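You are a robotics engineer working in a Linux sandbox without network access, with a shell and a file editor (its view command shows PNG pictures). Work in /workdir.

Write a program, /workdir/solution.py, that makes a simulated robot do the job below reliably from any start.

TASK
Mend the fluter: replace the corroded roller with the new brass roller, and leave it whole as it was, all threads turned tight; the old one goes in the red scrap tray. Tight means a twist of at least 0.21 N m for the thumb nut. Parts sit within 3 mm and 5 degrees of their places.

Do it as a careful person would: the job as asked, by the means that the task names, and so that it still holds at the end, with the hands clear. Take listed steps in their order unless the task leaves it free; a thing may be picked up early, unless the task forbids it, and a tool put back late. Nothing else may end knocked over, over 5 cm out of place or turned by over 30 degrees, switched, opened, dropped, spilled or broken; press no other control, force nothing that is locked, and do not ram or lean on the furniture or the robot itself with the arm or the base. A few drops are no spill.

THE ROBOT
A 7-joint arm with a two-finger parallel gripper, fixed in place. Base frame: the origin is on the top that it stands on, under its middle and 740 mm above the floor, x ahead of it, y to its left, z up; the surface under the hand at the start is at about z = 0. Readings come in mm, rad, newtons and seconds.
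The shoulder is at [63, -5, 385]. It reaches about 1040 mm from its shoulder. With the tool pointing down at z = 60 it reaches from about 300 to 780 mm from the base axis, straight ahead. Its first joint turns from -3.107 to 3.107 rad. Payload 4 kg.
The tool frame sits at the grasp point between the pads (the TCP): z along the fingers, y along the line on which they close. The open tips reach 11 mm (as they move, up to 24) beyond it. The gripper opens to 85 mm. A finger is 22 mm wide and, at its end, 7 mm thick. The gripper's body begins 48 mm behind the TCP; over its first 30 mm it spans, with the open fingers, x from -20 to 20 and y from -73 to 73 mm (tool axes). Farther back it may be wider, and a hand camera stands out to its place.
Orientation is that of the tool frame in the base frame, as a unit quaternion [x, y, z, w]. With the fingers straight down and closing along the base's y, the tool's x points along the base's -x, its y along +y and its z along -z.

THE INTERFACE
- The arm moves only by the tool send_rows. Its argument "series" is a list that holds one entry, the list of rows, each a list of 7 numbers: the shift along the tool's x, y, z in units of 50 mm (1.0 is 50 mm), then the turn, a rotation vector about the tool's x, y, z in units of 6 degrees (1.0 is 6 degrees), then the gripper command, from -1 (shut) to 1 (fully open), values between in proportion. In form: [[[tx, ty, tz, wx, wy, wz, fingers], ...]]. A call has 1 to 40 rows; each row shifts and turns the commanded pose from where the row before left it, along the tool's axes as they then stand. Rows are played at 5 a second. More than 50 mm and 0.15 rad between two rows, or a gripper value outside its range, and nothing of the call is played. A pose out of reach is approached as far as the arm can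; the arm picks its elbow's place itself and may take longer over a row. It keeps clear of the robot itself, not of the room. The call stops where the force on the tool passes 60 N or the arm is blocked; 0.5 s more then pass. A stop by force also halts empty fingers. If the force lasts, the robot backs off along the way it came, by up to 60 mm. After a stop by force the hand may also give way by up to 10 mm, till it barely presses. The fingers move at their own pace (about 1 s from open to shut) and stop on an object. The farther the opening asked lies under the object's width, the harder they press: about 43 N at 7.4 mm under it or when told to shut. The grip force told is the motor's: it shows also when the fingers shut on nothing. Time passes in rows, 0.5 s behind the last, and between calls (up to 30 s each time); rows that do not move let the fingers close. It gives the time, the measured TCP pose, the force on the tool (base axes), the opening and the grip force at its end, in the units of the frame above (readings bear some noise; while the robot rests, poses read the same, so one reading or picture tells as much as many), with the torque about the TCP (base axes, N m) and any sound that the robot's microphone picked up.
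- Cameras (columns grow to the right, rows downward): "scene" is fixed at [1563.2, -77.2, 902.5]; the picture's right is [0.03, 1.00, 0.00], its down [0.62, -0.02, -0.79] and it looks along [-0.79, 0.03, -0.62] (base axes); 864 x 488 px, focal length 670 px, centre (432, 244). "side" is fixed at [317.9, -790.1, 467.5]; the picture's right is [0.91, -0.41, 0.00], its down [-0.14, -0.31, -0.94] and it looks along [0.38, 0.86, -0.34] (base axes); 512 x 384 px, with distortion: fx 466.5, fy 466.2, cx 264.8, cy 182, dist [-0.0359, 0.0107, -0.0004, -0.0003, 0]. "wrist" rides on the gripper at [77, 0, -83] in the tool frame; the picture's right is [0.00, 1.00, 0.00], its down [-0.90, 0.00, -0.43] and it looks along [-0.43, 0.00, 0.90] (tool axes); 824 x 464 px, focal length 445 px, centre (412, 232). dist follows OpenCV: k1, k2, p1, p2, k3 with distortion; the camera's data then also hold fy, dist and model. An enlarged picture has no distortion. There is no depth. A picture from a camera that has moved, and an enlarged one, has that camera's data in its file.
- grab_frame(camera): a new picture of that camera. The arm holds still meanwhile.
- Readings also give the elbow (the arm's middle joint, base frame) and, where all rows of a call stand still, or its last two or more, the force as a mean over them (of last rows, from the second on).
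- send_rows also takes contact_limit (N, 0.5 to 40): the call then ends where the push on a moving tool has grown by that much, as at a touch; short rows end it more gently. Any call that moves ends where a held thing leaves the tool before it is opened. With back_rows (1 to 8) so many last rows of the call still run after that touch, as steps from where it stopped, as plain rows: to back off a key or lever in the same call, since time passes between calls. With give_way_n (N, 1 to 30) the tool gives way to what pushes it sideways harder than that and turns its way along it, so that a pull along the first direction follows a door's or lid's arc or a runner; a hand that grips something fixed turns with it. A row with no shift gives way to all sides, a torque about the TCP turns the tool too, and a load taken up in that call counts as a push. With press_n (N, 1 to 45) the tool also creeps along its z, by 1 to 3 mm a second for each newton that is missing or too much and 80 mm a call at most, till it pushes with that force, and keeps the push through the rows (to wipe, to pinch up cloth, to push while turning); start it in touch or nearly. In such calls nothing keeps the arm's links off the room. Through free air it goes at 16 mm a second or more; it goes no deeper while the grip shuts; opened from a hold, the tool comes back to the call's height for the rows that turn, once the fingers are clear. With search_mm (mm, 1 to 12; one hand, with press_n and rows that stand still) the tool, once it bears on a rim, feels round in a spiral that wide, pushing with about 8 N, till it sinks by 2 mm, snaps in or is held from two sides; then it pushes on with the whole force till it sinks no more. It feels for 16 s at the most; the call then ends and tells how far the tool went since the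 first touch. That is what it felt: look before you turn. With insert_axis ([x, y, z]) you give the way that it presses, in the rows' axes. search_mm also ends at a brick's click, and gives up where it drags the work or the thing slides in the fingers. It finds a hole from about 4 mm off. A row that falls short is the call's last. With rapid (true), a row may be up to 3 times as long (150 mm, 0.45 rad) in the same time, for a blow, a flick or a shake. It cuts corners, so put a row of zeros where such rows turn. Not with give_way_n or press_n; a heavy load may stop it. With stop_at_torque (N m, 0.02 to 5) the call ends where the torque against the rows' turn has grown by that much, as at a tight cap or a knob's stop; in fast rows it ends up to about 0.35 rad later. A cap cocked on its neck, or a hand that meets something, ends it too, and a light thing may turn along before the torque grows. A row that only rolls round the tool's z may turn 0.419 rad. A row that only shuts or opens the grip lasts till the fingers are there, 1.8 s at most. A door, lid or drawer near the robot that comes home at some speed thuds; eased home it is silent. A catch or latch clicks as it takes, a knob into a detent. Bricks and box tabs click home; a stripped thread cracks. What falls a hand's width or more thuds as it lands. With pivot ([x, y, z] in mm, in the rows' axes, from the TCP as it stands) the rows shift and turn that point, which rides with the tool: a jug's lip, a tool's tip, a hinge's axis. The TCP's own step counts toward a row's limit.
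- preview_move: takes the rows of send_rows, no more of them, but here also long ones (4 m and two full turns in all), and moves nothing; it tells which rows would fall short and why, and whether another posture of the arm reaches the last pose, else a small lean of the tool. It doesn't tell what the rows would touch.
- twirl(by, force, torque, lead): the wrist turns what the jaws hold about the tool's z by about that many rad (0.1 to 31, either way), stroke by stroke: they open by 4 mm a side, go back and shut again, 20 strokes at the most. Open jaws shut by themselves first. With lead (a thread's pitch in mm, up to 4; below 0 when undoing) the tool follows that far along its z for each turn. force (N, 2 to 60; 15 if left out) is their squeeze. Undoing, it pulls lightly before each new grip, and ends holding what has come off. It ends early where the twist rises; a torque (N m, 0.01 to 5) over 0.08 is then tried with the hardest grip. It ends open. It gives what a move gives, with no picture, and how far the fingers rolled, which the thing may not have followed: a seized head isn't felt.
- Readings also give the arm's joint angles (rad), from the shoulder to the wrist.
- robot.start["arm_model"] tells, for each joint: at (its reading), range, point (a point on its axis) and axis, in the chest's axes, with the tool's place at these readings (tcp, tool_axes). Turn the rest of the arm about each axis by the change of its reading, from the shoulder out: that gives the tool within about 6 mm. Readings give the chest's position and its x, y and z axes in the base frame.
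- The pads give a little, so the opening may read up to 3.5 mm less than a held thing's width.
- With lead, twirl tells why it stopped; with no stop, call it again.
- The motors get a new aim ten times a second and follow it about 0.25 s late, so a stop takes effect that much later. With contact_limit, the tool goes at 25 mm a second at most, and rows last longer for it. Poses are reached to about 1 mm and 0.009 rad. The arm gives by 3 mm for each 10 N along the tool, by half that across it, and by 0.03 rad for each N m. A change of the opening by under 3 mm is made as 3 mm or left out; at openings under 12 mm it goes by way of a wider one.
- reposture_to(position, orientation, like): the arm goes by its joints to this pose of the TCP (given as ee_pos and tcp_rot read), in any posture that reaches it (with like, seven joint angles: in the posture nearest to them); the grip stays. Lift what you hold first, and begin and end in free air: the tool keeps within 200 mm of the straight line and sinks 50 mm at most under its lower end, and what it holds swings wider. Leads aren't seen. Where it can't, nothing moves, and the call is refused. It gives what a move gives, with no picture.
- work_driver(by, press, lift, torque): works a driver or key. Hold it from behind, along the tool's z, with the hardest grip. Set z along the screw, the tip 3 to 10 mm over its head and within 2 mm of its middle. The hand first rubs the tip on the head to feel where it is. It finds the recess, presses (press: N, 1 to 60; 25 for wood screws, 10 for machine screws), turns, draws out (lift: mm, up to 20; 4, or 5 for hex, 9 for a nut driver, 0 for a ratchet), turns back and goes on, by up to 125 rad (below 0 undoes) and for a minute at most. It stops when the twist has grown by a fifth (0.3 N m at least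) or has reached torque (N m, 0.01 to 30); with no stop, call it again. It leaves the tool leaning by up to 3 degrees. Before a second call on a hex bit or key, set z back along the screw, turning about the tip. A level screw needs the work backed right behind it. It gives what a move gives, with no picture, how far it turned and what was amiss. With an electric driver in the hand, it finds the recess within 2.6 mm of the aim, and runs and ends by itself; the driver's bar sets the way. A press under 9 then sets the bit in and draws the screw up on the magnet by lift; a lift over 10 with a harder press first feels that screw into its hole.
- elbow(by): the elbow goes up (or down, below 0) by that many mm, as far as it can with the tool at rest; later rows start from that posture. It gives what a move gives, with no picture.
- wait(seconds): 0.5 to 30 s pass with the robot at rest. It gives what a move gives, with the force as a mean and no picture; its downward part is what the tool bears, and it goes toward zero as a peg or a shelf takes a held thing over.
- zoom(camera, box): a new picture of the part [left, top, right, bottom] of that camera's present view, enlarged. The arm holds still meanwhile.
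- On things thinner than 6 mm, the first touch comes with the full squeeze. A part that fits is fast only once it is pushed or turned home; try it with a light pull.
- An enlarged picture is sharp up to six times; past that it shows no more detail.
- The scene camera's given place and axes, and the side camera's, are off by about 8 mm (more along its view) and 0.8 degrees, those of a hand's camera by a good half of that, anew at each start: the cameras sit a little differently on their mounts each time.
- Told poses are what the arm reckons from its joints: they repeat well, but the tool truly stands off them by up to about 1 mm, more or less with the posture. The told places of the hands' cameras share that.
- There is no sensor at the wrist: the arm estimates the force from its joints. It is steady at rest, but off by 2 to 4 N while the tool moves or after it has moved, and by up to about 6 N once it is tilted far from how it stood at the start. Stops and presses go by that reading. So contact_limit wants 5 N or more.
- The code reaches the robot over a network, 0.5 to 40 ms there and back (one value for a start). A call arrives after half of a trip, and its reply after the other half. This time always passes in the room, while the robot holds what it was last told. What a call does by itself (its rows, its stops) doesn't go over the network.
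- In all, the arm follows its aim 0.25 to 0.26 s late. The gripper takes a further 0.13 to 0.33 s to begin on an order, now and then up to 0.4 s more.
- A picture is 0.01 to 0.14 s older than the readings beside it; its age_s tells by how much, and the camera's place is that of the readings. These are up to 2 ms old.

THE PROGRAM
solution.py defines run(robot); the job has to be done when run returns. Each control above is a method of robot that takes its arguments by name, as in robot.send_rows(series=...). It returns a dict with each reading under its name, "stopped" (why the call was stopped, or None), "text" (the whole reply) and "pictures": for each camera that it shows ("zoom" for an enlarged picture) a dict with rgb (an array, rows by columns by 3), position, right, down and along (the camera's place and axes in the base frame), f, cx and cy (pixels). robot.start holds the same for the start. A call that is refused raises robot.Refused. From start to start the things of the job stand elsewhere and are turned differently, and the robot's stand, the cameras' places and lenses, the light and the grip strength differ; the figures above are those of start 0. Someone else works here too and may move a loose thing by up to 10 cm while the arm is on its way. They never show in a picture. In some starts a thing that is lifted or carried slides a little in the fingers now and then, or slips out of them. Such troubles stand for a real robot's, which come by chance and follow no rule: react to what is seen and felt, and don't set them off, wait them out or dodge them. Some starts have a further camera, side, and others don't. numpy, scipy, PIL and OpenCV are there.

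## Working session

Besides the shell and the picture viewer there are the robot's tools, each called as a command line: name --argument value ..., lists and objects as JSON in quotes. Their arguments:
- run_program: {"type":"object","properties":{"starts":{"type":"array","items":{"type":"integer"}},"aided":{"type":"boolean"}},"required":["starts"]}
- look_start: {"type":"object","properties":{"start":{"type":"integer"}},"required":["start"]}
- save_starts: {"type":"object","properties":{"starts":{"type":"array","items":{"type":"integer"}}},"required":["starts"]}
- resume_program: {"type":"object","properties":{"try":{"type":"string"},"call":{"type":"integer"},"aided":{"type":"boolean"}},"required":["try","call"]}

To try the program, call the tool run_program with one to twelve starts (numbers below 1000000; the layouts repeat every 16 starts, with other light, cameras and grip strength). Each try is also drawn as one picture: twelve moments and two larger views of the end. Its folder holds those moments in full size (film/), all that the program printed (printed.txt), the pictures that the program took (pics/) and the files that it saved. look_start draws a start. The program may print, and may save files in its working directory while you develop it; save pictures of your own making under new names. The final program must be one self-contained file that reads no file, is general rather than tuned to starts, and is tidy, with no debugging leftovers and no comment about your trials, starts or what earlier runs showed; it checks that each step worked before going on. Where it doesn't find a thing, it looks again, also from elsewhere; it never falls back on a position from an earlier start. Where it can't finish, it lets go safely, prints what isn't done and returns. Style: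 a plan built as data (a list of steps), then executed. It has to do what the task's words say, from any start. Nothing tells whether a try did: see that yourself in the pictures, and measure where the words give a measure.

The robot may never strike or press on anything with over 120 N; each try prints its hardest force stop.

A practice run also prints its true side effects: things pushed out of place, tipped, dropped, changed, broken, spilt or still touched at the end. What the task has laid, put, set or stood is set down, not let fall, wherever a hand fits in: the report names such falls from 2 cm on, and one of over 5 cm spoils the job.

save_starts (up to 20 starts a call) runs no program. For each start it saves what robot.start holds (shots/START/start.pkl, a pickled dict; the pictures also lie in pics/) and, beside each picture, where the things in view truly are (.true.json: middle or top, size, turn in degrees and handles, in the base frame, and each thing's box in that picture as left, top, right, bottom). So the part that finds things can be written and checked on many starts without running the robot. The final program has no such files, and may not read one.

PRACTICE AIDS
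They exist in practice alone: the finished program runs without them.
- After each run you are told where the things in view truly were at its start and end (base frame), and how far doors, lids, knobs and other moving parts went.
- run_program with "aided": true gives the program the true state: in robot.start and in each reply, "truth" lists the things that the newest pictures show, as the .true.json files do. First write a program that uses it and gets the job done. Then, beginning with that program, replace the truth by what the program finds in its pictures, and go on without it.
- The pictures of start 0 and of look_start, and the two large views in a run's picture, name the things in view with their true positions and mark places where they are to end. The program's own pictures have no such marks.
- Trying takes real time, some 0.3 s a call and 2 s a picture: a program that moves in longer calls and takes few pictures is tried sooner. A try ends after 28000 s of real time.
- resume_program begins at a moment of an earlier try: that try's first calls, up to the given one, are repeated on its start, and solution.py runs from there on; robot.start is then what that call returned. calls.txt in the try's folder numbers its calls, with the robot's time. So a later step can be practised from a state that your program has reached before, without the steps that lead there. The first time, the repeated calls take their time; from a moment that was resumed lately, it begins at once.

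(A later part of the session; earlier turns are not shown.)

View /tmp/m0.png

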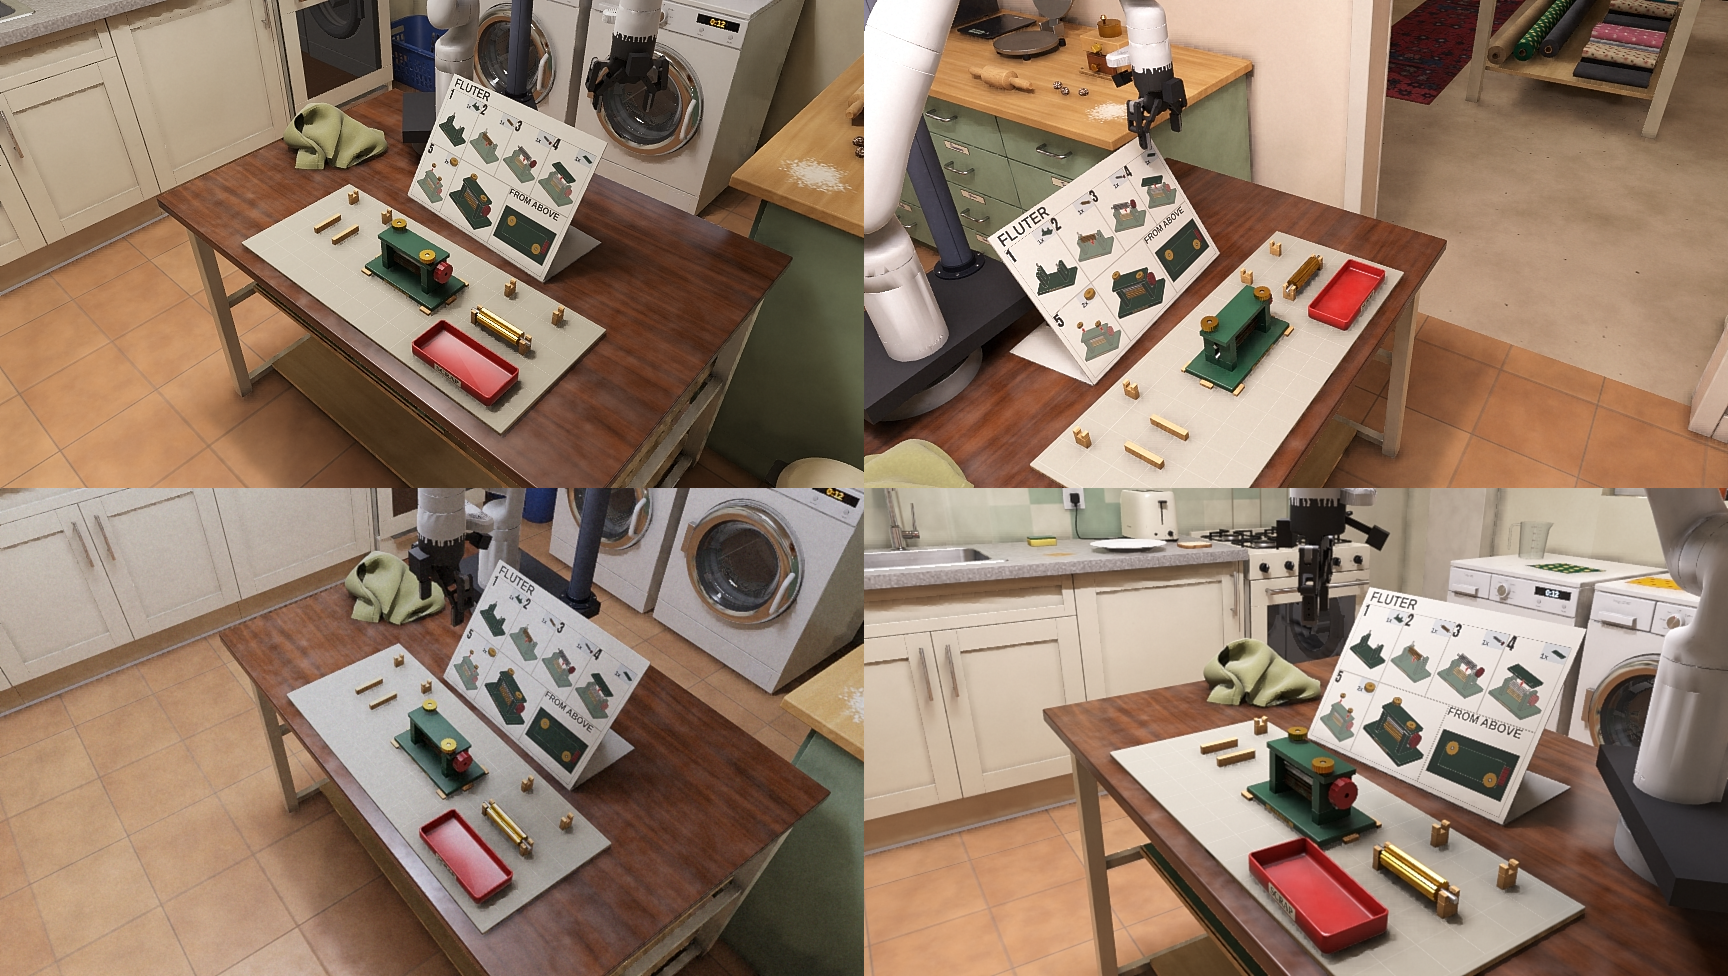

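View /tmp/m1.png

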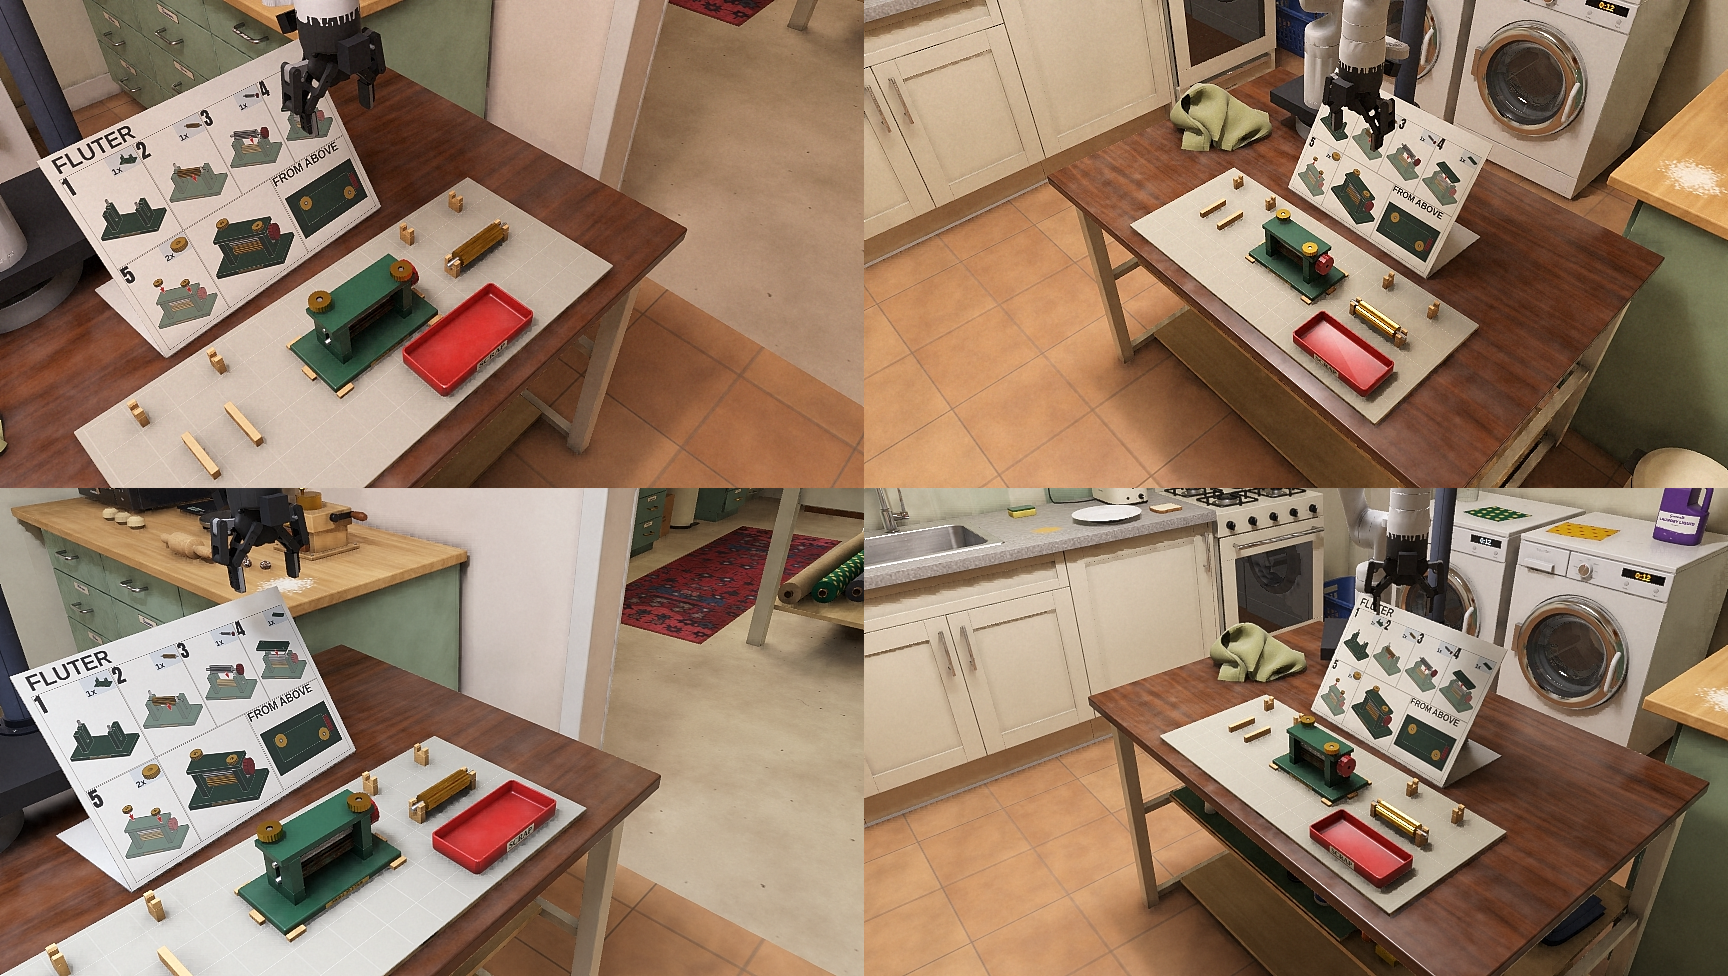

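View /tmp/m2.png

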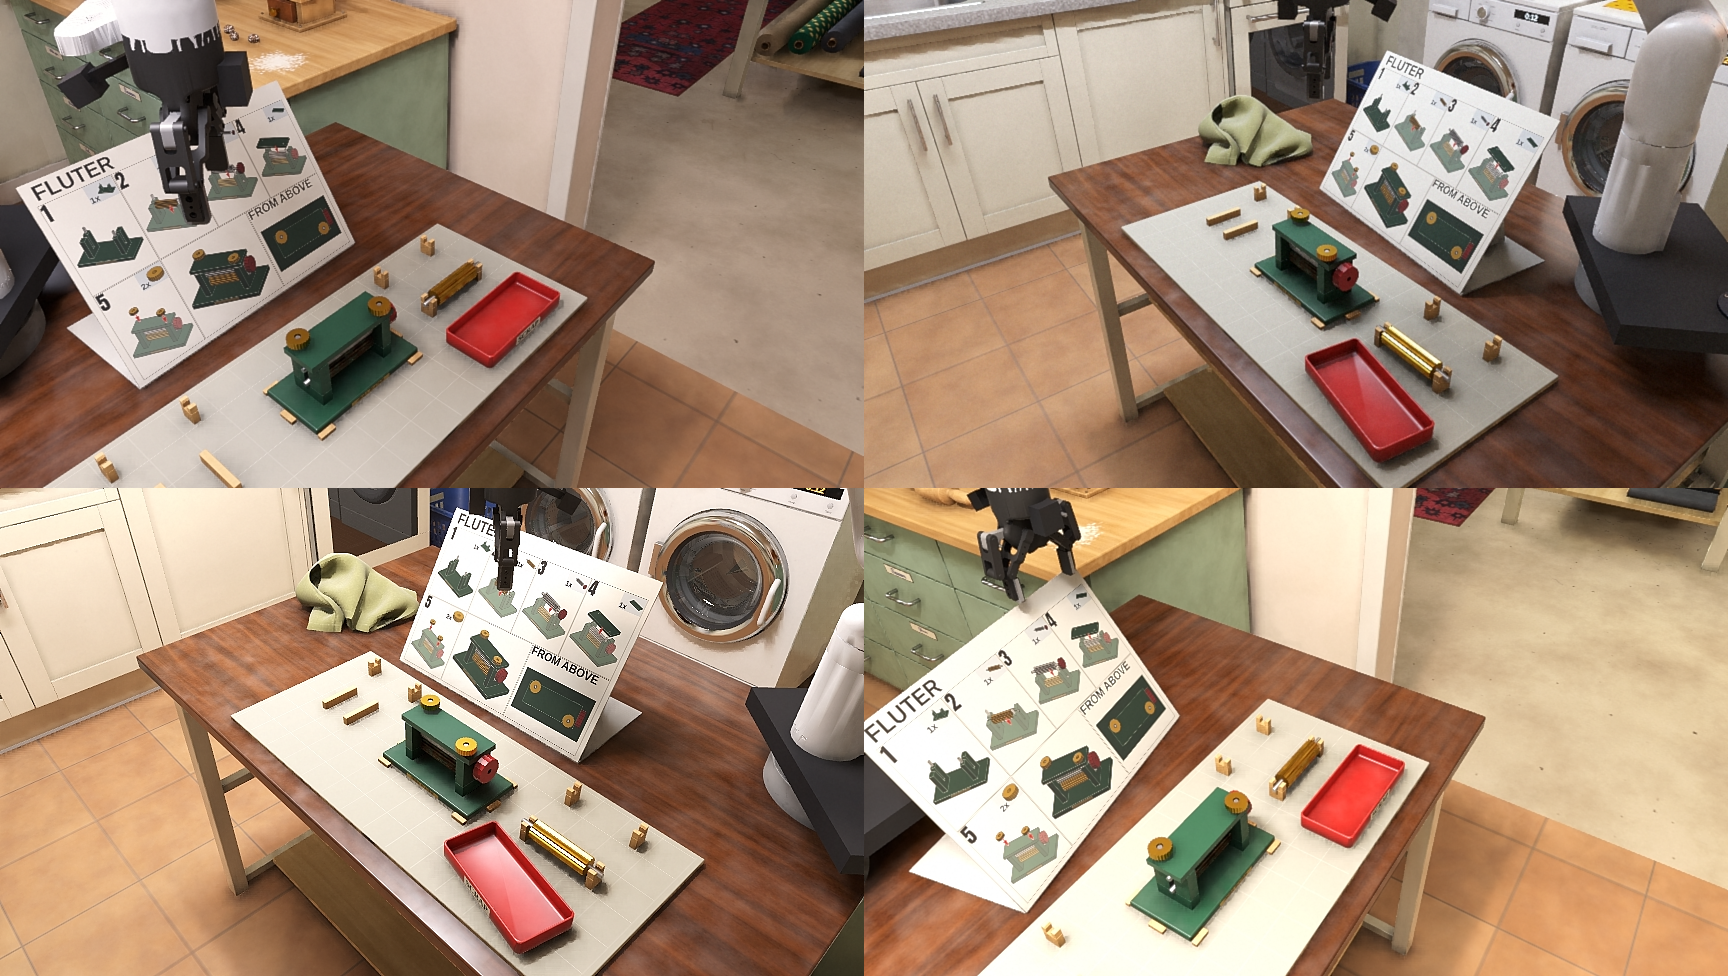

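View /tmp/m3.png

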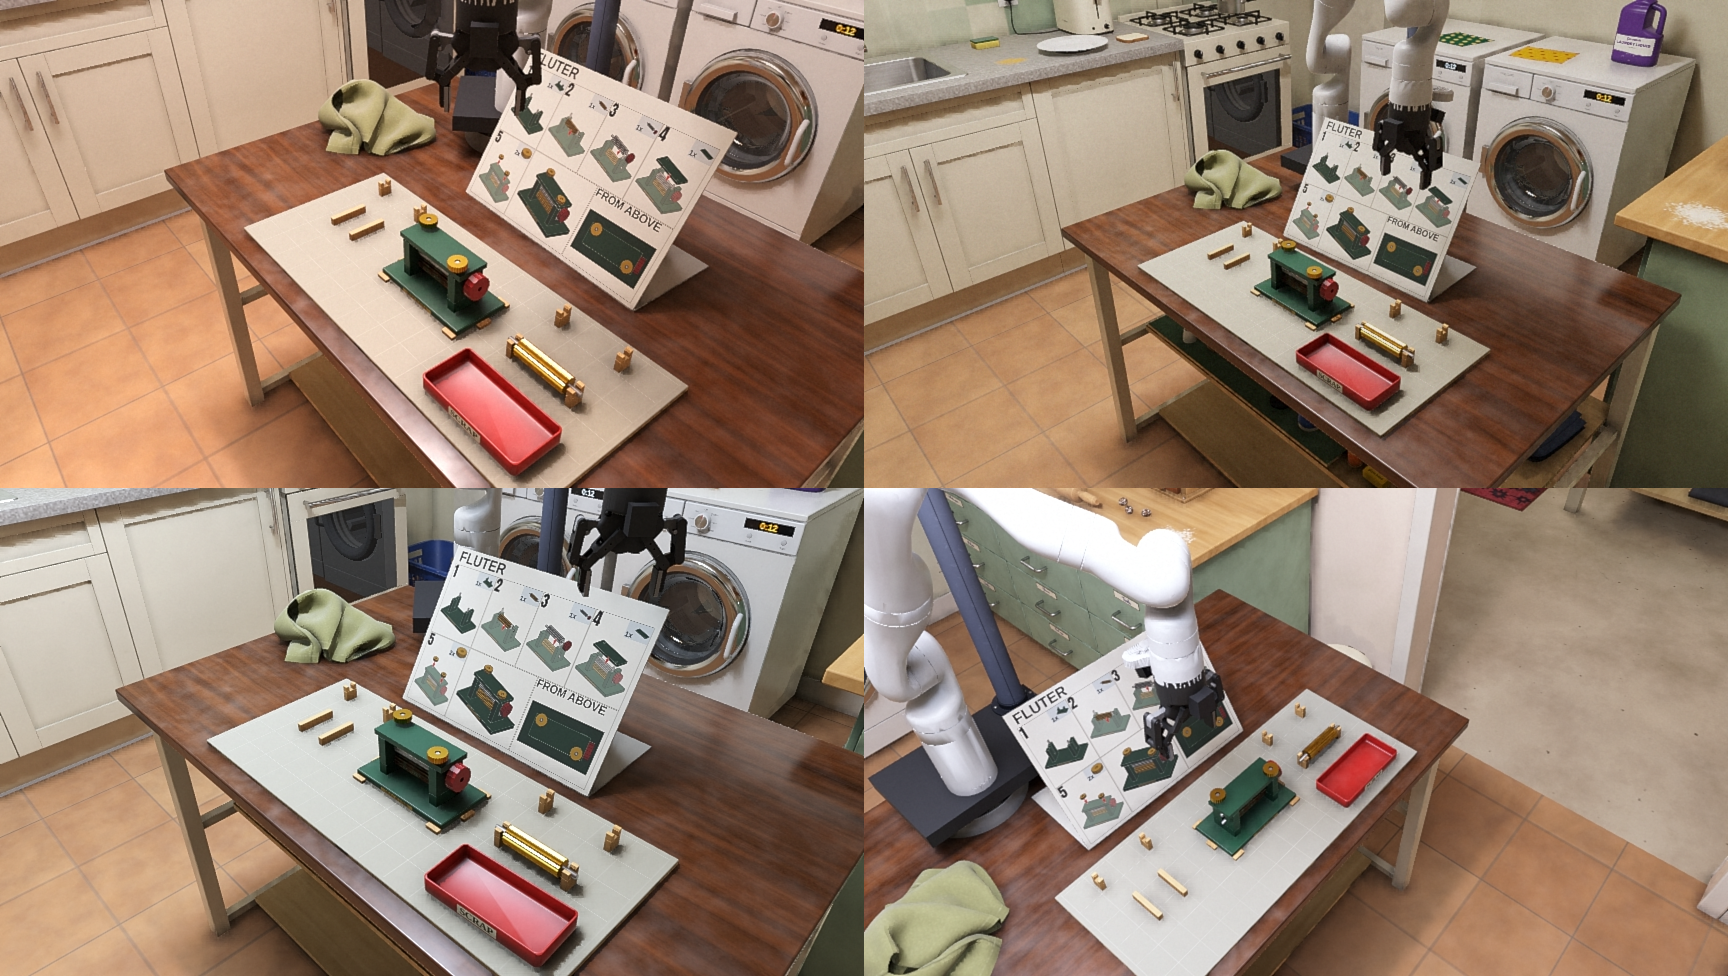

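```bash
mkdir -p /workdir/dev; cd /workdir; cat > dev/base.py <<'E'
import numpy as np, cv2, json, pickle
from scipy.spatial.transform import Rotation as Rot

def pose(r):
    return np.array(r['ee_pos'],float), Rot.from_quat(r['tcp_rot']).as_matrix()

def down(yaw):
    c,s=np.cos(yaw),np.sin(yaw)
    return np.array([[c,s,0],[s,-c,0],[0,0,-1.]])   # tool x along yaw

class Arm:
    def __init__(s,robot):
        s.robot=robot; s.r=robot.start; s.p,s.R=pose(s.r); s.g=1.0
    def rows(s,p,R,step=45,ang=0.14,g=None):
        g=s.g if g is None else g
        rv=Rot.from_matrix(s.R.T@R).as_rotvec()
        n=max(1,int(np.ceil(np.linalg.norm(p-s.p)/step)),int(np.ceil(np.linalg.norm(rv)/ang)))
        out=[];Rc=s.R.copy();d=(p-s.p)/n;dR=Rot.from_rotvec(rv/n).as_matrix()
        for i in range(n):
            out.append(list(Rc.T@d/50)+list(np.degrees(rv/n)/6)+[g]);Rc=Rc@dR
        return [[float(x) for x in o] for o in out]
    def go(s,p,R=None,step=45,g=None,**kw):
        R=s.R if R is None else R
        if g is not None: s.g=g
        rows=s.rows(np.array(p,float),R,step)
        for i in range(0,len(rows),40):
            s.r=s.robot.send_rows(series=[rows[i:i+40]],**kw)
        s.p,s.R=pose(s.r)
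        print('go',np.round(p,1),'->',s.p,'err',np.round(s.p-p,2),'ang',np.round(Rot.from_matrix(s.R@R.T).as_rotvec(),4),s.r['stopped'],s.r['ft_force'],s.r['width'],s.r['joint angles'],list(s.r['pictures']),s.r['clock'])
        return s.r
def look_R(yaw,pitch):
    return down(yaw)@Rot.from_rotvec([0,pitch,0]).as_matrix()
E
cat dev/base.py > solution.py; cat >> solution.py <<'E'
def run(robot):
    print(robot.start['truth'])
    a=Arm(robot)
    r=robot.zoom(camera='scene',box=[30,30,400,360]); print(r['text'], list(r))
    O=np.array([470,320,0.]);U=np.array([0,1,0.]);V=np.array([-1,0,0.]);Z=np.array([0,0,1.])
    W=lambda u,v,z:O+u*U+v*V+z*Z
    a.go(a.p+[0,0,60])
    a.go(W(0,0,330))
    robot.grab_frame(camera='wrist')
    a.go(W(0,0,200))
    print(a.r['text'])
    robot.grab_frame(camera='wrist')
    a.go(W(0,0,200),down(np.pi/2))
    robot.grab_frame(camera='wrist')
    a.go(W(0,0,140),down(np.pi/2))
    robot.grab_frame(camera='wrist')
    a.go(W(225,0,140),down(np.pi/2))
    a.go(W(225,0,80),down(np.pi/2))
    robot.grab_frame(camera='wrist')
    a.go(W(225,0,200),down(np.pi/2))
    robot.grab_frame(camera='wrist')
    a.go(W(-225,0,200),down(np.pi/2))
    robot.grab_frame(camera='wrist')
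    r=robot.zoom(camera='scene',box=[270,230,470,400])
    print(r['truth'])
E
```

```text
(no output)
```

run_program --starts '[4]' --aided true

```text
start 4: the program ran to its end; ended at 16 s after 18 calls; force stops 0; side effects: none; picture: runs/002_start4/film.png
truly, at the start (base frame, mm): new brass roller middle [476.0, 545.0, 33.0], turned 90.0 degrees; top roller middle [469.0, 329.0, 72.0], turned 90.0 degrees; green yoke middle [470.0, 320.0, 88.0], turned 90.0 degrees; thumb nut middle [453.0, 265.0, 106.0], turned 90.0 degrees; thumb nut middle [487.0, 375.0, 106.0], turned 90.0 degrees; corroded roller middle [470.0, 320.0, 46.0], turned 90.0 degrees; red scrap tray top [583.0, 410.0, 13.0], turned 89.0 degrees; fluter leaflet middle [197.0, 302.0, 133.0], turned 94.0 degrees; fluter frame middle [470.0, 320.0, 60.0], turned 90.0 degrees; fluter work board middle [485.0, 320.0, 20.0], turned 90.0 degrees; red scrap tray middle [583.0, 410.0, 22.0], turned 89.0 degrees
truly, at the end (base frame, mm): new brass roller middle [476.0, 545.0, 33.0], turned 90.0 degrees; top roller middle [469.0, 329.0, 72.0], turned 90.0 degrees; green yoke middle [470.0, 320.0, 88.0], turned 90.0 degrees; thumb nut middle [453.0, 265.0, 106.0], turned 90.0 degrees; thumb nut middle [487.0, 375.0, 106.0], turned 90.0 degrees; corroded roller middle [470.0, 320.0, 46.0], turned 90.0 degrees; red scrap tray top [583.0, 410.0, 13.0], turned 89.0 degrees; fluter frame middle [470.0, 320.0, 60.0], turned 90.0 degrees; fluter work board middle [485.0, 320.0, 20.0], turned 90.0 degrees; fluter leaflet middle [197.0, 302.0, 133.0], turned 94.0 degrees; red scrap tray middle [583.0, 410.0, 22.0], turned 89.0 degrees; green shorts middle [227.0, -223.0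, 29.0], its own corners (two of the hem, then the upper outer ends) [[274.0, -232.0, 1.0], [269.0, -120.0, 1.0], [154.0, -101.0, 5.0], [129.0, -239.0, 3.0]], the middle of its top edge [203.0, -142.0, 1.0], 19% lying open
.7] err [0.3 0.  0.7] ang [ 0.0028 -0.     -0.0071] None [0.1, 0.5, 1.2] 85.2 [1.026, 1.162, 0.325, 0.761, -0.314, 1.251, 0.771] [] 10.6
go [470. 545.  80.] -> [470.5 544.7  80.6] err [ 0.5 -0.3  0.6] ang [0.0014 0.0014 0.0028] None [1.2, 1.9, 3.0] 85.2 [1.021, 1.237, 0.302, 0.787, -0.314, 1.148, 0.785] [] 11.5
go [470. 545. 200.] -> [469.2 545.1 199.6] err [-0.8  0.1 -0.4] ang [ 0.0014 -0.0014  0.0028] None [0.8, 0.9, 0.8] 85.2 [1.014, 1.098, 0.298, 0.703, -0.271, 1.365, 0.756] [] 12.7
go [470.  95. 200.] -> [469.7  95.5 202.4] err [-0.3  0.5  2.4] ang [-0.0071 -0.0014  0.0028] None [1.0, 1.7, 1.1] 85.2 [0.459, 0.539, 0.323, 1.899, -0.234, 0.738, 1.566] [] 16.2
[{'name': 'new brass roller', 'centre': [476.0, 545.0, 33.0], 'size': [134.0, 26.0, 26.0], 'yaw': 90.0, 'tilt': 12, 'foot_top_z': [18.0, 48.0]}, {'name': 'top roller', 'centre': [469.0, 329.0, 72.0], 'size': [153.0, 40.0, 40.0], 'yaw': 90.0, 'tilt': 11, 'foot_top_z': [48.0, 95.0]}, {'name': 'green yoke', 'centre': [470.0, 320.0, 88.0], 'size': [144.0, 54.0, 22.0], 'yaw': 90.0, 'tilt': 0, 'foot_top_z': [78.0, 99.0]}, {'name': 'thumb nut', 'centre': [453.0, 265.0, 106.0], 'size': [30.0, 30.0, 14.0], 'yaw': 90.0, 'tilt': 0, 'foot_top_z': [99.0, 113.0]}, {'name': 'thumb nut', 'centre': [487.0, 375.0, 106.0], 'size': [30.0, 30.0, 14.0], 'yaw': 90.0, 'tilt': 0, 'foot_top_z': [99.0, 113.0]}, {'name': 'corroded roller', 'centre': [470.0, 320.0, 46.0], 'size': [134.0, 26.0, 26.0], 'yaw': 90.0, 'tilt': 12, 'foot_top_z': [31.0, 62.0]}, {'name': 'red scrap tray', 'top': [583.0, 410.0, 13.0], 'size': [172.0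, 76.0], 'yaw': 89.0}, {'name': 'fluter frame', 'centre': [470.0, 320.0, 60.0], 'size': [190.0, 100.0, 102.0], 'yaw': 90.0, 'tilt': 0, 'foot_top_z': [9.0, 111.0]}, {'name': 'fluter work board', 'centre': [485.0, 320.0, 20.0], 'size': [720.0, 310.0, 40.0], 'yaw': 90.0, 'tilt': 0, 'foot_top_z': [0.0, 40.0]}, {'name': 'fluter leaflet', 'centre': [197.0, 302.0, 133.0], 'size': [420.0, 193.0, 265.0], 'yaw': 94.0, 'tilt': 0, 'foot_top_z': [0.0, 265.0]}, {'name': 'red scrap tray', 'centre': [583.0, 410.0, 22.0], 'size': [180.0, 85.0, 26.0], 'yaw': 89.0, 'tilt': 0, 'foot_top_z': [9.0, 35.0]}, {'name': 'green shorts', 'centre': [227.0, -223.0, 29.0], 'corners': [[369.0, -205.0, 1.0], [285.0, -104.0, 4.0], [102.0, -167.0, 9.0], [175.0, -325.0, 5.0]], 'top_z': 108.0, 'own_corners': [[274.0, -232.0, 1.0], [269.0, -120.0, 1.0], [154.0, -101.0, 5.0], [129.0, -239.0, 3.0]], 'lies_open': 0.19, 'neck': [203.0, -142.0, 1.0]}]
```

```bash
cd /workdir; ls runs runs/002_start4 runs/002_start4/*/; cut -c1-260 runs/002_start4/printed.txt | head -60; cat runs/002_start4/calls.txt | cut -c1-200
```

```text
runs:
002_start4

runs/002_start4:
calls.txt
film
film.png
pics
printed.txt
solution.py

runs/002_start4/film/:
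00_0s.png
01_0s.png
02_8s.png
03_8s.png
04_8s.png
05_8s.png
06_16s.png
07_16s.png
08_16s.png
09_16s.png
10_16s.png
11_16s.png

runs/002_start4/pics/:
000_scene.json
000_scene.png
000_side.json
000_side.png
000_wrist.json
000_wrist.png
001_zoom.json
001_zoom.png
004_wrist.json
004_wrist.png
006_wrist.json
006_wrist.png
009_wrist.json
009_wrist.png
011_wrist.json
011_wrist.png
014_wrist.json
014_wrist.png
016_wrist.json
016_wrist.png
019_wrist.json
019_wrist.png
020_zoom.json
020_zoom.png
[{'name': 'new brass roller', 'centre': [476.0, 545.0, 33.0], 'size': [134.0, 26.0, 26.0], 'yaw': 90.0, 'tilt': 12, 'foot_top_z': [18.0, 48.0]}, {'name': 'top roller', 'centre': [469.0, 329.0, 72.0], 'size': [153.0, 40.0, 40.0], 'yaw': 90.0, 'tilt': 11, 'foot_
1.48 times; it has an f, cx and cy of its own ['stopped', 'text', '1.48 times; it has an f, cx and cy of its own', 'truth', 'pictures']
go [336.1 411.2 328.7] -> [336.9 410.6 328.9] err [ 0.8 -0.6  0.2] ang [0.002 0.    0.   ] None [0.8, 0.7, 0.6] 85.2 [0.873, 0.511, -0.164, 1.44, 0.086, 1.197, 2.096] [] 0.9
go [470. 320. 330.] -> [468.5 321.9 329.9] err [-1.5  1.9 -0.1] ang [-0.002 -0.     0.002] None [0.1, 0.4, 1.0] 85.2 [0.59, 0.564, -0.126, 1.34, 0.07, 1.243, 2.423] [] 3.0
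go [470. 320. 200.] -> [471.  319.2 199.9] err [ 1.  -0.8 -0.1] ang [ 0.     0.    -0.002] None [0.1, 1.5, 1.3] 85.2 [0.592, 0.714, -0.11, 1.527, 0.091, 0.906, 2.412] [] 4.8
clock: 4.8
ee_pos: [471.0, 319.2, 199.9]
tcp_rot: [0.0, 1.0, 0.0, 0.0]
ft_force: [0.1, 1.5, 1.3]
ft_torque: [-0.29, 0.12, 0.12]
width: 85.2
gripper_force: 0.0
joint angles: [0.592, 0.714, -0.11, 1.527, 0.091, 0.906, 2.412]
elbow: [291.0, 149.0, 703.0]
joints allow a turn about the tool's z of: [6.283, -1.396]
chest position: [0.0, -0.0, 384.7]
chest axes: [[1.0, 0.0, 0.0], [0.0, 1.0, 0.0], [0.0, 0.0, 1.0]]
go [470. 320. 200.] -> [470.2 319.8 200.5] err [ 0.2 -0.2  0.5] ang [0.0028 0.0028 0.    ] None [0.1, 0.6, 0.5] 85.2 [0.846, 0.719, 0.316, 1.538, -0.264, 0.929, 1.126] [] 7.8
go [470. 320. 140.] -> [470.2 319.9 139. ] err [ 0.2 -0.1 -1. ] ang [-0.0042 -0.0014  0.0028] None [0.8, 0.5, 1.8] 85.2 [0.831, 0.815, 0.279, 1.583, -0.279, 0.785, 1.138] [] 8.7
go [470. 545. 140.] -> [470.3 545.  140.7] err [0.3 0.  0.7] ang [ 0.0028 -0.     -0.0071] None [0.1, 0.5, 1.2] 85.2 [1.026, 1.162, 0.325, 0.761, -0.314, 1.251, 0.771] [] 10.6
go [470. 545.  80.] -> [470.5 544.7  80.6] err [ 0.5 -0.3  0.6] ang [0.0014 0.0014 0.0028] None [1.2, 1.9, 3.0] 85.2 [1.021, 1.237, 0.302, 0.787, -0.314, 1.148, 0.785] [] 11.5
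go [470. 545. 200.] -> [469.2 545.1 199.6] err [-0.8  0.1 -0.4] ang [ 0.0014 -0.0014  0.0028] None [0.8, 0.9, 0.8] 85.2 [1.014, 1.098, 0.298, 0.703, -0.271, 1.365, 0.756] [] 12.7
go [470.  95. 200.] -> [469.7  95.5 202.4] err [-0.3  0.5  2.4] ang [-0.0071 -0.0014  0.0028] None [1.0, 1.7, 1.1] 85.2 [0.459, 0.539, 0.323, 1.899, -0.234, 0.738, 1.566] [] 16.2
[{'name': 'new brass roller', 'centre': [476.0, 545.0, 33.0], 'size': [134.0, 26.0, 26.0], 'yaw': 90.0, 'tilt': 12, 'foot_top_z': [18.0, 48.0]}, {'name': 'top roller', 'centre': [469.0, 329.0, 72.0], 'size': [153.0, 40.0, 40.0], 'yaw': 90.0, 'tilt': 11, 'foot_
1 0.0 s zoom
2 0.9 s send_rows
3 3.0 s send_rows
4 3.0 s grab_frame
5 4.8 s send_rows
6 4.8 s grab_frame
7 7.8 s send_rows
8 7.8 s grab_frame
9 8.7 s send_rows
10 8.7 s grab_frame
11 10.6 s send_rows
12 11.5 s send_rows
13 11.5 s grab_frame
14 12.7 s send_rows
15 12.7 s grab_frame
16 16.2 s send_rows
17 16.2 s grab_frame
18 16.2 s zoom
```

View /workdir/runs/002_start4/pics/001_zoom.png

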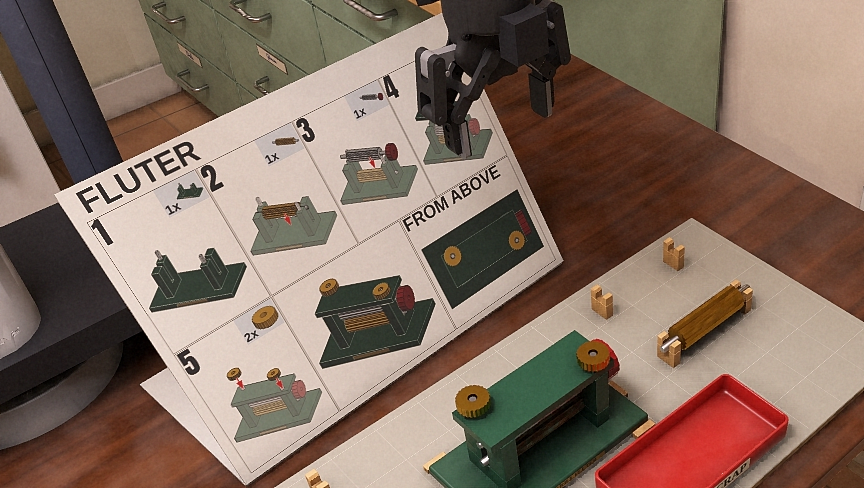

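View /workdir/runs/002_start4/pics/020_zoom.png

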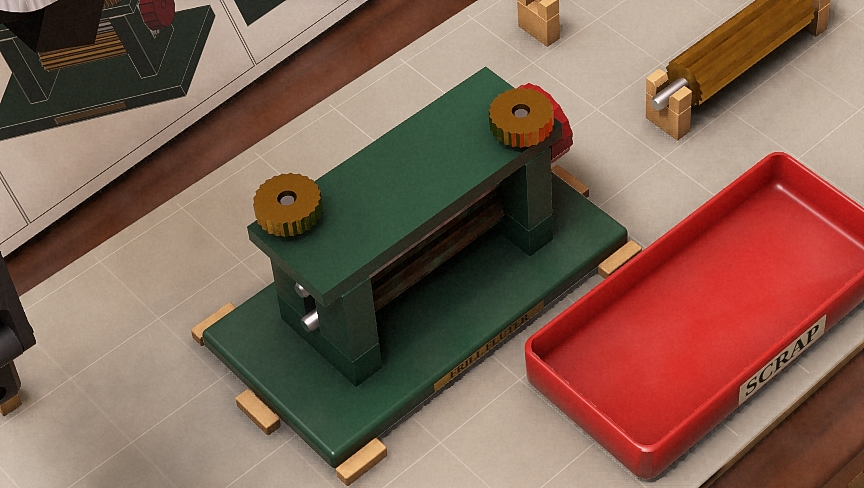

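```bash
cd /workdir; cat > dev/mont.py <<'E'
import sys,cv2,numpy as np
out=sys.argv[1]; cols=int(sys.argv[2]); sc=float(sys.argv[3]); fs=sys.argv[4:]
ims=[cv2.resize(cv2.imread(f),None,fx=sc,fy=sc,interpolation=cv2.INTER_AREA if sc<1 else cv2.INTER_CUBIC) for f in fs]
h=max(i.shape[0] for i in ims);w=max(i.shape[1] for i in ims)
rows=(len(ims)+cols-1)//cols
M=np.zeros((rows*h,cols*w,3),np.uint8)
for k,(i,f) in enumerate(zip(ims,fs)):
    y,x=k//cols*h,k%cols*w
    M[y:y+i.shape[0],x:x+i.shape[1]]=i
    cv2.putText(M,'/'.join(f.replace('/pics','').split('/')[-2:]),(x+3,y+12),0,0.4,(255,255,0),1)
cv2.imwrite(out,M)
E
cd runs/002_start4/pics; python3 /workdir/dev/mont.py /tmp/m.png 2 1 004_wrist.png 006_wrist.png 009_wrist.png 011_wrist.png 014_wrist.png 019_wrist.png; cat 001_zoom.json 011_wrist.json
```

```text
{"position": [958.4, -41.6, 766.3], "right": [0.7026, 0.7116, 0.0], "down": [0.4923, -0.4861, -0.7221], "along": [-0.5138, 0.5073, -0.6918], "f": 991.4, "cx": 638.8, "cy": 316.5, "age_s": 0.042}{"position": [469.8, 397.9, 220.9], "right": [1.0, 0.0019, 0.0019], "down": [0.0009, -0.9003, 0.4351], "along": [0.0025, -0.4351, -0.9003], "f": 445.1, "cx": 412.0, "cy": 232.0, "age_s": 0.042}
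```

View /tmp/m.png

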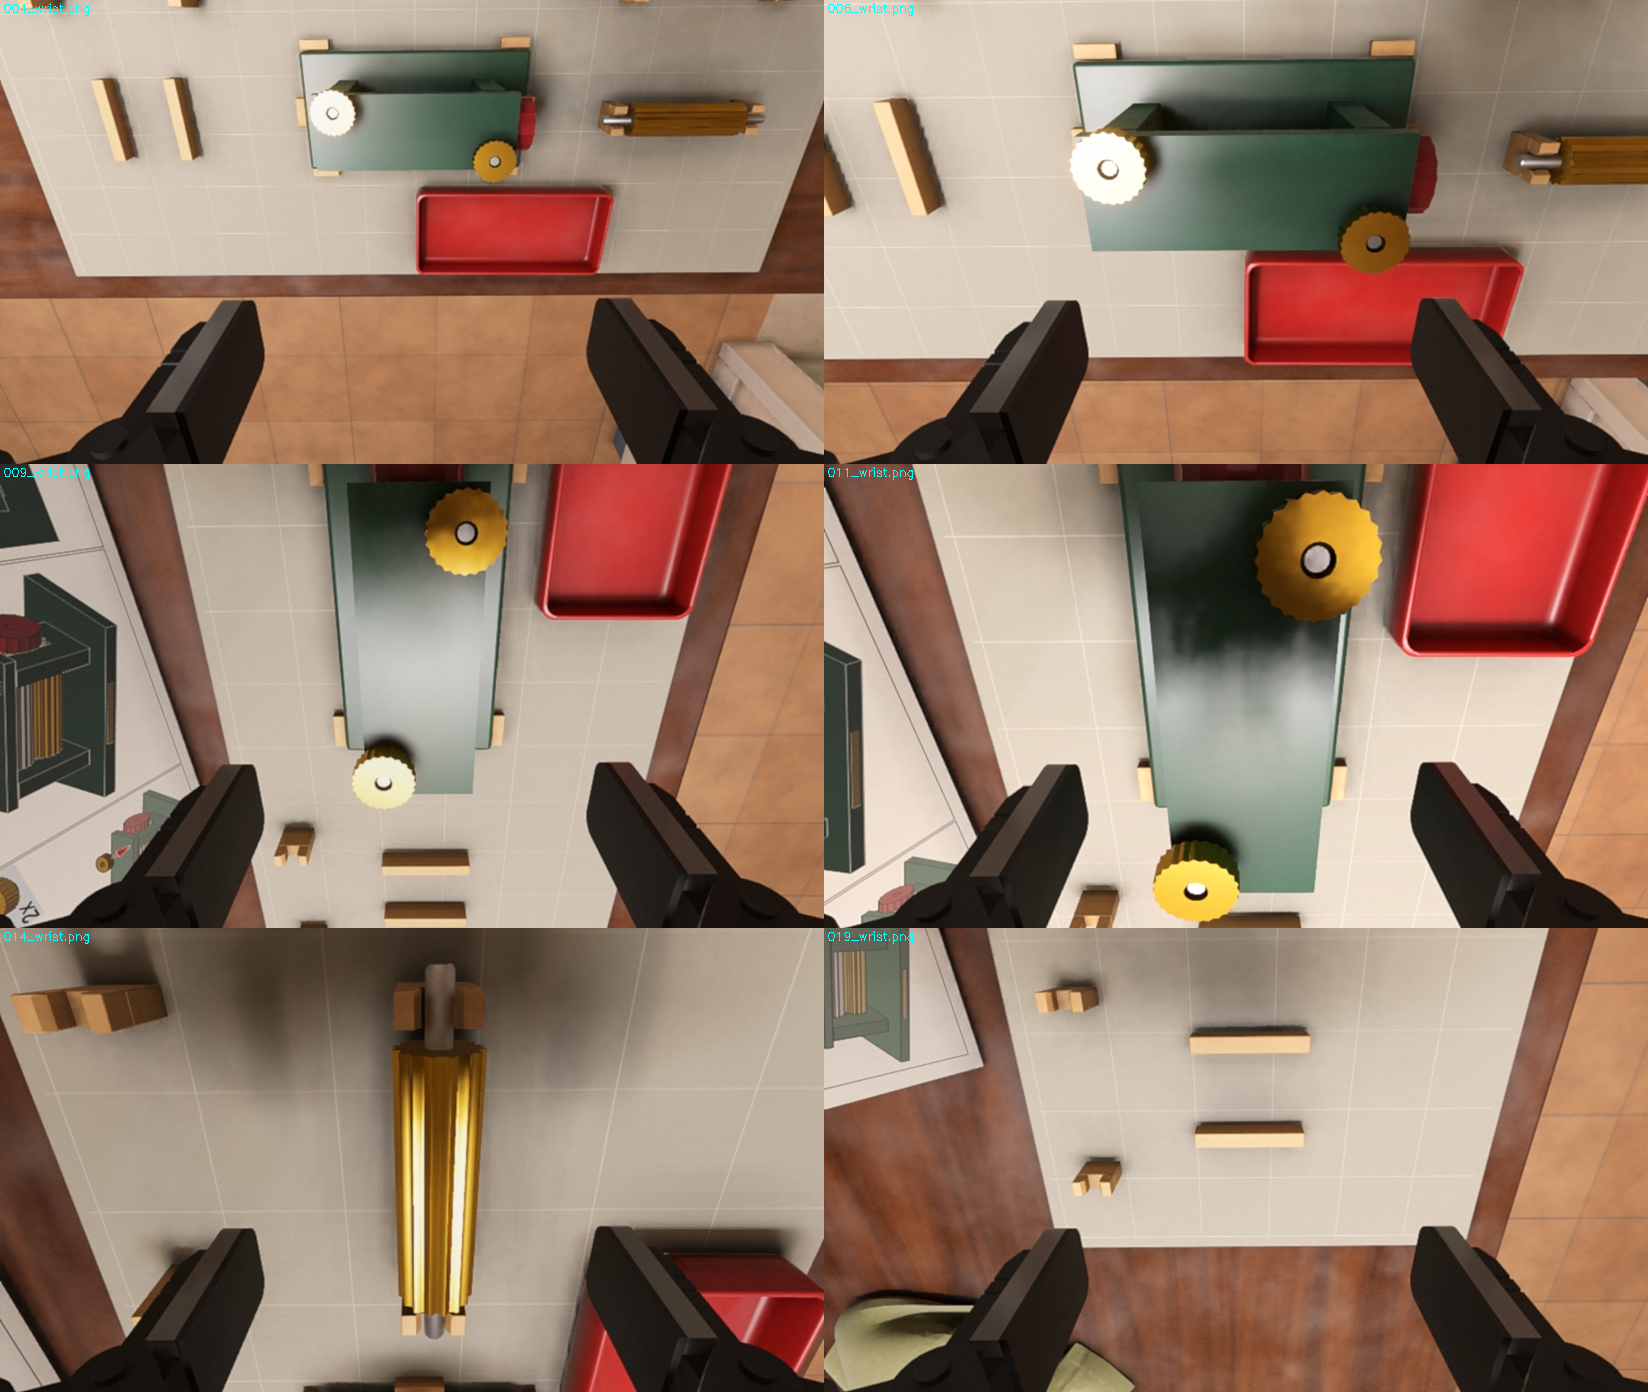

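```bash
cd /workdir; cat dev/base.py > solution.py; cat >> solution.py <<'E'
def run(robot):
    a=Arm(robot)
    O=np.array([470,320,0.]);U=np.array([0,1,0.]);V=np.array([-1,0,0.]);Z=np.array([0,0,1.])
    W=lambda u,v,z:O+u*U+v*V+z*Z
    G=lambda w: w/85*2-1
    def short(r): return ' | '.join(l for l in r['text'].split('\n') if not l.startswith(('chest','elbow','truth')))
    a.go(a.p+[0,0,60])
    R=down(np.pi/2)
    a.go(W(0,0,300),R)
    for i,(u,v) in enumerate([(55,-17),(-55,17)]):
        a.go(W(u,v,160),R,g=G(44))
        a.go(W(u,v,124),R,step=10,contact_limit=10)
        a.go(W(u,v,124),R)
        robot.grab_frame(camera='wrist')
        for k in range(3):
            r=robot.twirl(by=-31,force=15,lead=-1.0,torque=1.0); print(short(r))
            robot.grab_frame(camera='wrist')
            if r['gripper_force']>3 : break
        a.r=r;a.p,a.R=pose(r); a.g=G(26)
        robot.zoom(camera='scene',box=[270,230,470,400])
        a.go(a.p+[0,0,30],step=10)
        r=robot.grab_frame(camera='wrist')
        print([t for t in r['truth'] if t['name']=='thumb nut'])
        robot.zoom(camera='scene',box=[270,230,470,400])
        break
E
```

```text
(no output)
```

run_program --starts '[4]' --aided true

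```text
start 4: the program ran to its end; ended at 227 s after 16 calls; force stops 0; side effects: fl nut1 is still touched; picture: runs/003_start4/film.png
truly, at the start (base frame, mm): new brass roller middle [476.0, 545.0, 33.0], turned 90.0 degrees; top roller middle [469.0, 329.0, 72.0], turned 90.0 degrees; green yoke middle [470.0, 320.0, 88.0], turned 90.0 degrees; thumb nut middle [453.0, 265.0, 106.0], turned 90.0 degrees; thumb nut middle [487.0, 375.0, 106.0], turned 90.0 degrees; corroded roller middle [470.0, 320.0, 46.0], turned 90.0 degrees; red scrap tray top [583.0, 410.0, 13.0], turned 89.0 degrees; fluter leaflet middle [197.0, 302.0, 133.0], turned 94.0 degrees; fluter frame middle [470.0, 320.0, 60.0], turned 90.0 degrees; fluter work board middle [485.0, 320.0, 20.0], turned 90.0 degrees; red scrap tray middle [583.0, 410.0, 22.0], turned 89.0 degrees
truly, at the end (base frame, mm): new brass roller middle [476.0, 545.0, 33.0], turned 90.0 degrees; top roller middle [469.0, 329.0, 72.0], turned 90.0 degrees; green yoke middle [470.0, 320.0, 88.0], turned 90.0 degrees; thumb nut middle [453.0, 265.0, 106.0], turned 90.0 degrees; thumb nut middle [487.0, 375.0, 149.0], turned -131.0 degrees; corroded roller middle [470.0, 320.0, 46.0], turned 90.0 degrees; red scrap tray top [583.0, 410.0, 13.0], turned 89.0 degrees; fluter frame middle [470.0, 320.0, 60.0], turned 90.0 degrees; fluter work board middle [485.0, 320.0, 20.0], turned 90.0 degrees; red scrap tray middle [583.0, 410.0, 22.0], turned 89.0 degrees; fluter leaflet middle [197.0, 302.0, 133.0], turned 94.0 degrees
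go [336.1 411.2 328.7] -> [336.2 410.9 328.9] err [ 0.1 -0.3  0.2] ang [0. 0. 0.] None [1.2, 0.6, 1.2] 85.2 [0.874, 0.511, -0.164, 1.44, 0.086, 1.199, 2.094] [] 1.1
go [470. 320. 300.] -> [470.5 320.3 299. ] err [ 0.5  0.3 -1. ] ang [-0.0028  0.      0.    ] None [0.5, 1.4, 0.7] 85.2 [0.81, 0.592, 0.251, 1.403, -0.148, 1.168, 1.03] [] 4.0
go [487. 375. 160.] -> [486.2 375.4 160.8] err [-0.8  0.4  0.8] ang [-0.     -0.0028  0.    ] None [0.6, 0.4, 0.6] 44.0 [0.84, 0.859, 0.218, 1.374, -0.202, 0.93, 0.997] [] 5.4
go [487. 375. 124.] -> [486.7 375.1 124.4] err [-0.3  0.1  0.4] ang [0.0057 0.0028 0.0014] None [-0.3, 1.1, 2.7] 44.0 [0.822, 0.915, 0.195, 1.389, -0.213, 0.857, 1.011] [] 7.4
go [487. 375. 124.] -> [487.3 375.  124.3] err [0.3 0.  0.3] ang [-0.0014 -0.0042  0.    ] None [0.4, 1.4, 1.9] 44.0 [0.829, 0.916, 0.202, 1.388, -0.208, 0.857, 1.002] [] 8.1
clock: 84.8 | ee_pos: [486.2, 375.0, 127.6] | tcp_rot: [-0.424, 0.906, -0.003, 0.001] | ft_force: [0.6, 1.6, 1.0] | mean force: [0.78, 1.61, 1.08] | ft_torque: [-0.26, 0.14, 0.14] | width: 44.8 | gripper_force: 0.0 | joint angles: [0.353, 1.051, -0.745, 1.367, 0.771, 1.023, 2.768] | fingers rolled: -15.01 | strokes: 6
clock: 155.6 | ee_pos: [486.6, 374.8, 130.9] | tcp_rot: [-0.424, 0.906, 0.006, 0.004] | ft_force: [0.7, 1.9, 0.8] | mean force: [0.69, 1.9, 0.85] | ft_torque: [-0.43, 0.15, 0.11] | width: 44.8 | gripper_force: 0.0 | joint angles: [0.309, 1.072, -0.827, 1.375, 0.833, 1.045, 2.735] | fingers rolled: -12.566 | strokes: 5
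clock: 225.6 | ee_pos: [486.9, 374.6, 137.9] | tcp_rot: [-0.426, 0.905, 0.009, 0.001] | ft_force: [0.0, 0.8, -0.7] | ft_torque: [-0.2, -0.04, -0.04] | width: 30.0 | gripper_force: 38.2 | joint angles: [0.293, 1.073, -0.857, 1.367, 0.838, 1.072, 2.742] | fingers rolled: -12.566 | strokes: 5 | stopped: it has come off its thread and is still held
go [486.9 374.6 167.9] -> [486.4 374.9 168.9] err [-0.5  0.3  1. ] ang [0. 0. 0.] None [0.8, 0.9, -1.0] 30.0 [0.286, 1.031, -0.883, 1.347, 0.805, 1.126, 2.761] [] 226.7
[{'name': 'thumb nut', 'centre': [453.0, 265.0, 106.0], 'size': [30.0, 30.0, 14.0], 'yaw': 90.0, 'tilt': 0, 'foot_top_z': [99.0, 113.0]}, {'name': 'thumb nut', 'centre': [487.0, 375.0, 149.0], 'size': [30.0, 30.0, 14.0], 'yaw': -131.0, 'tilt': 2, 'foot_top_z': [142.0, 157.0]}]
```

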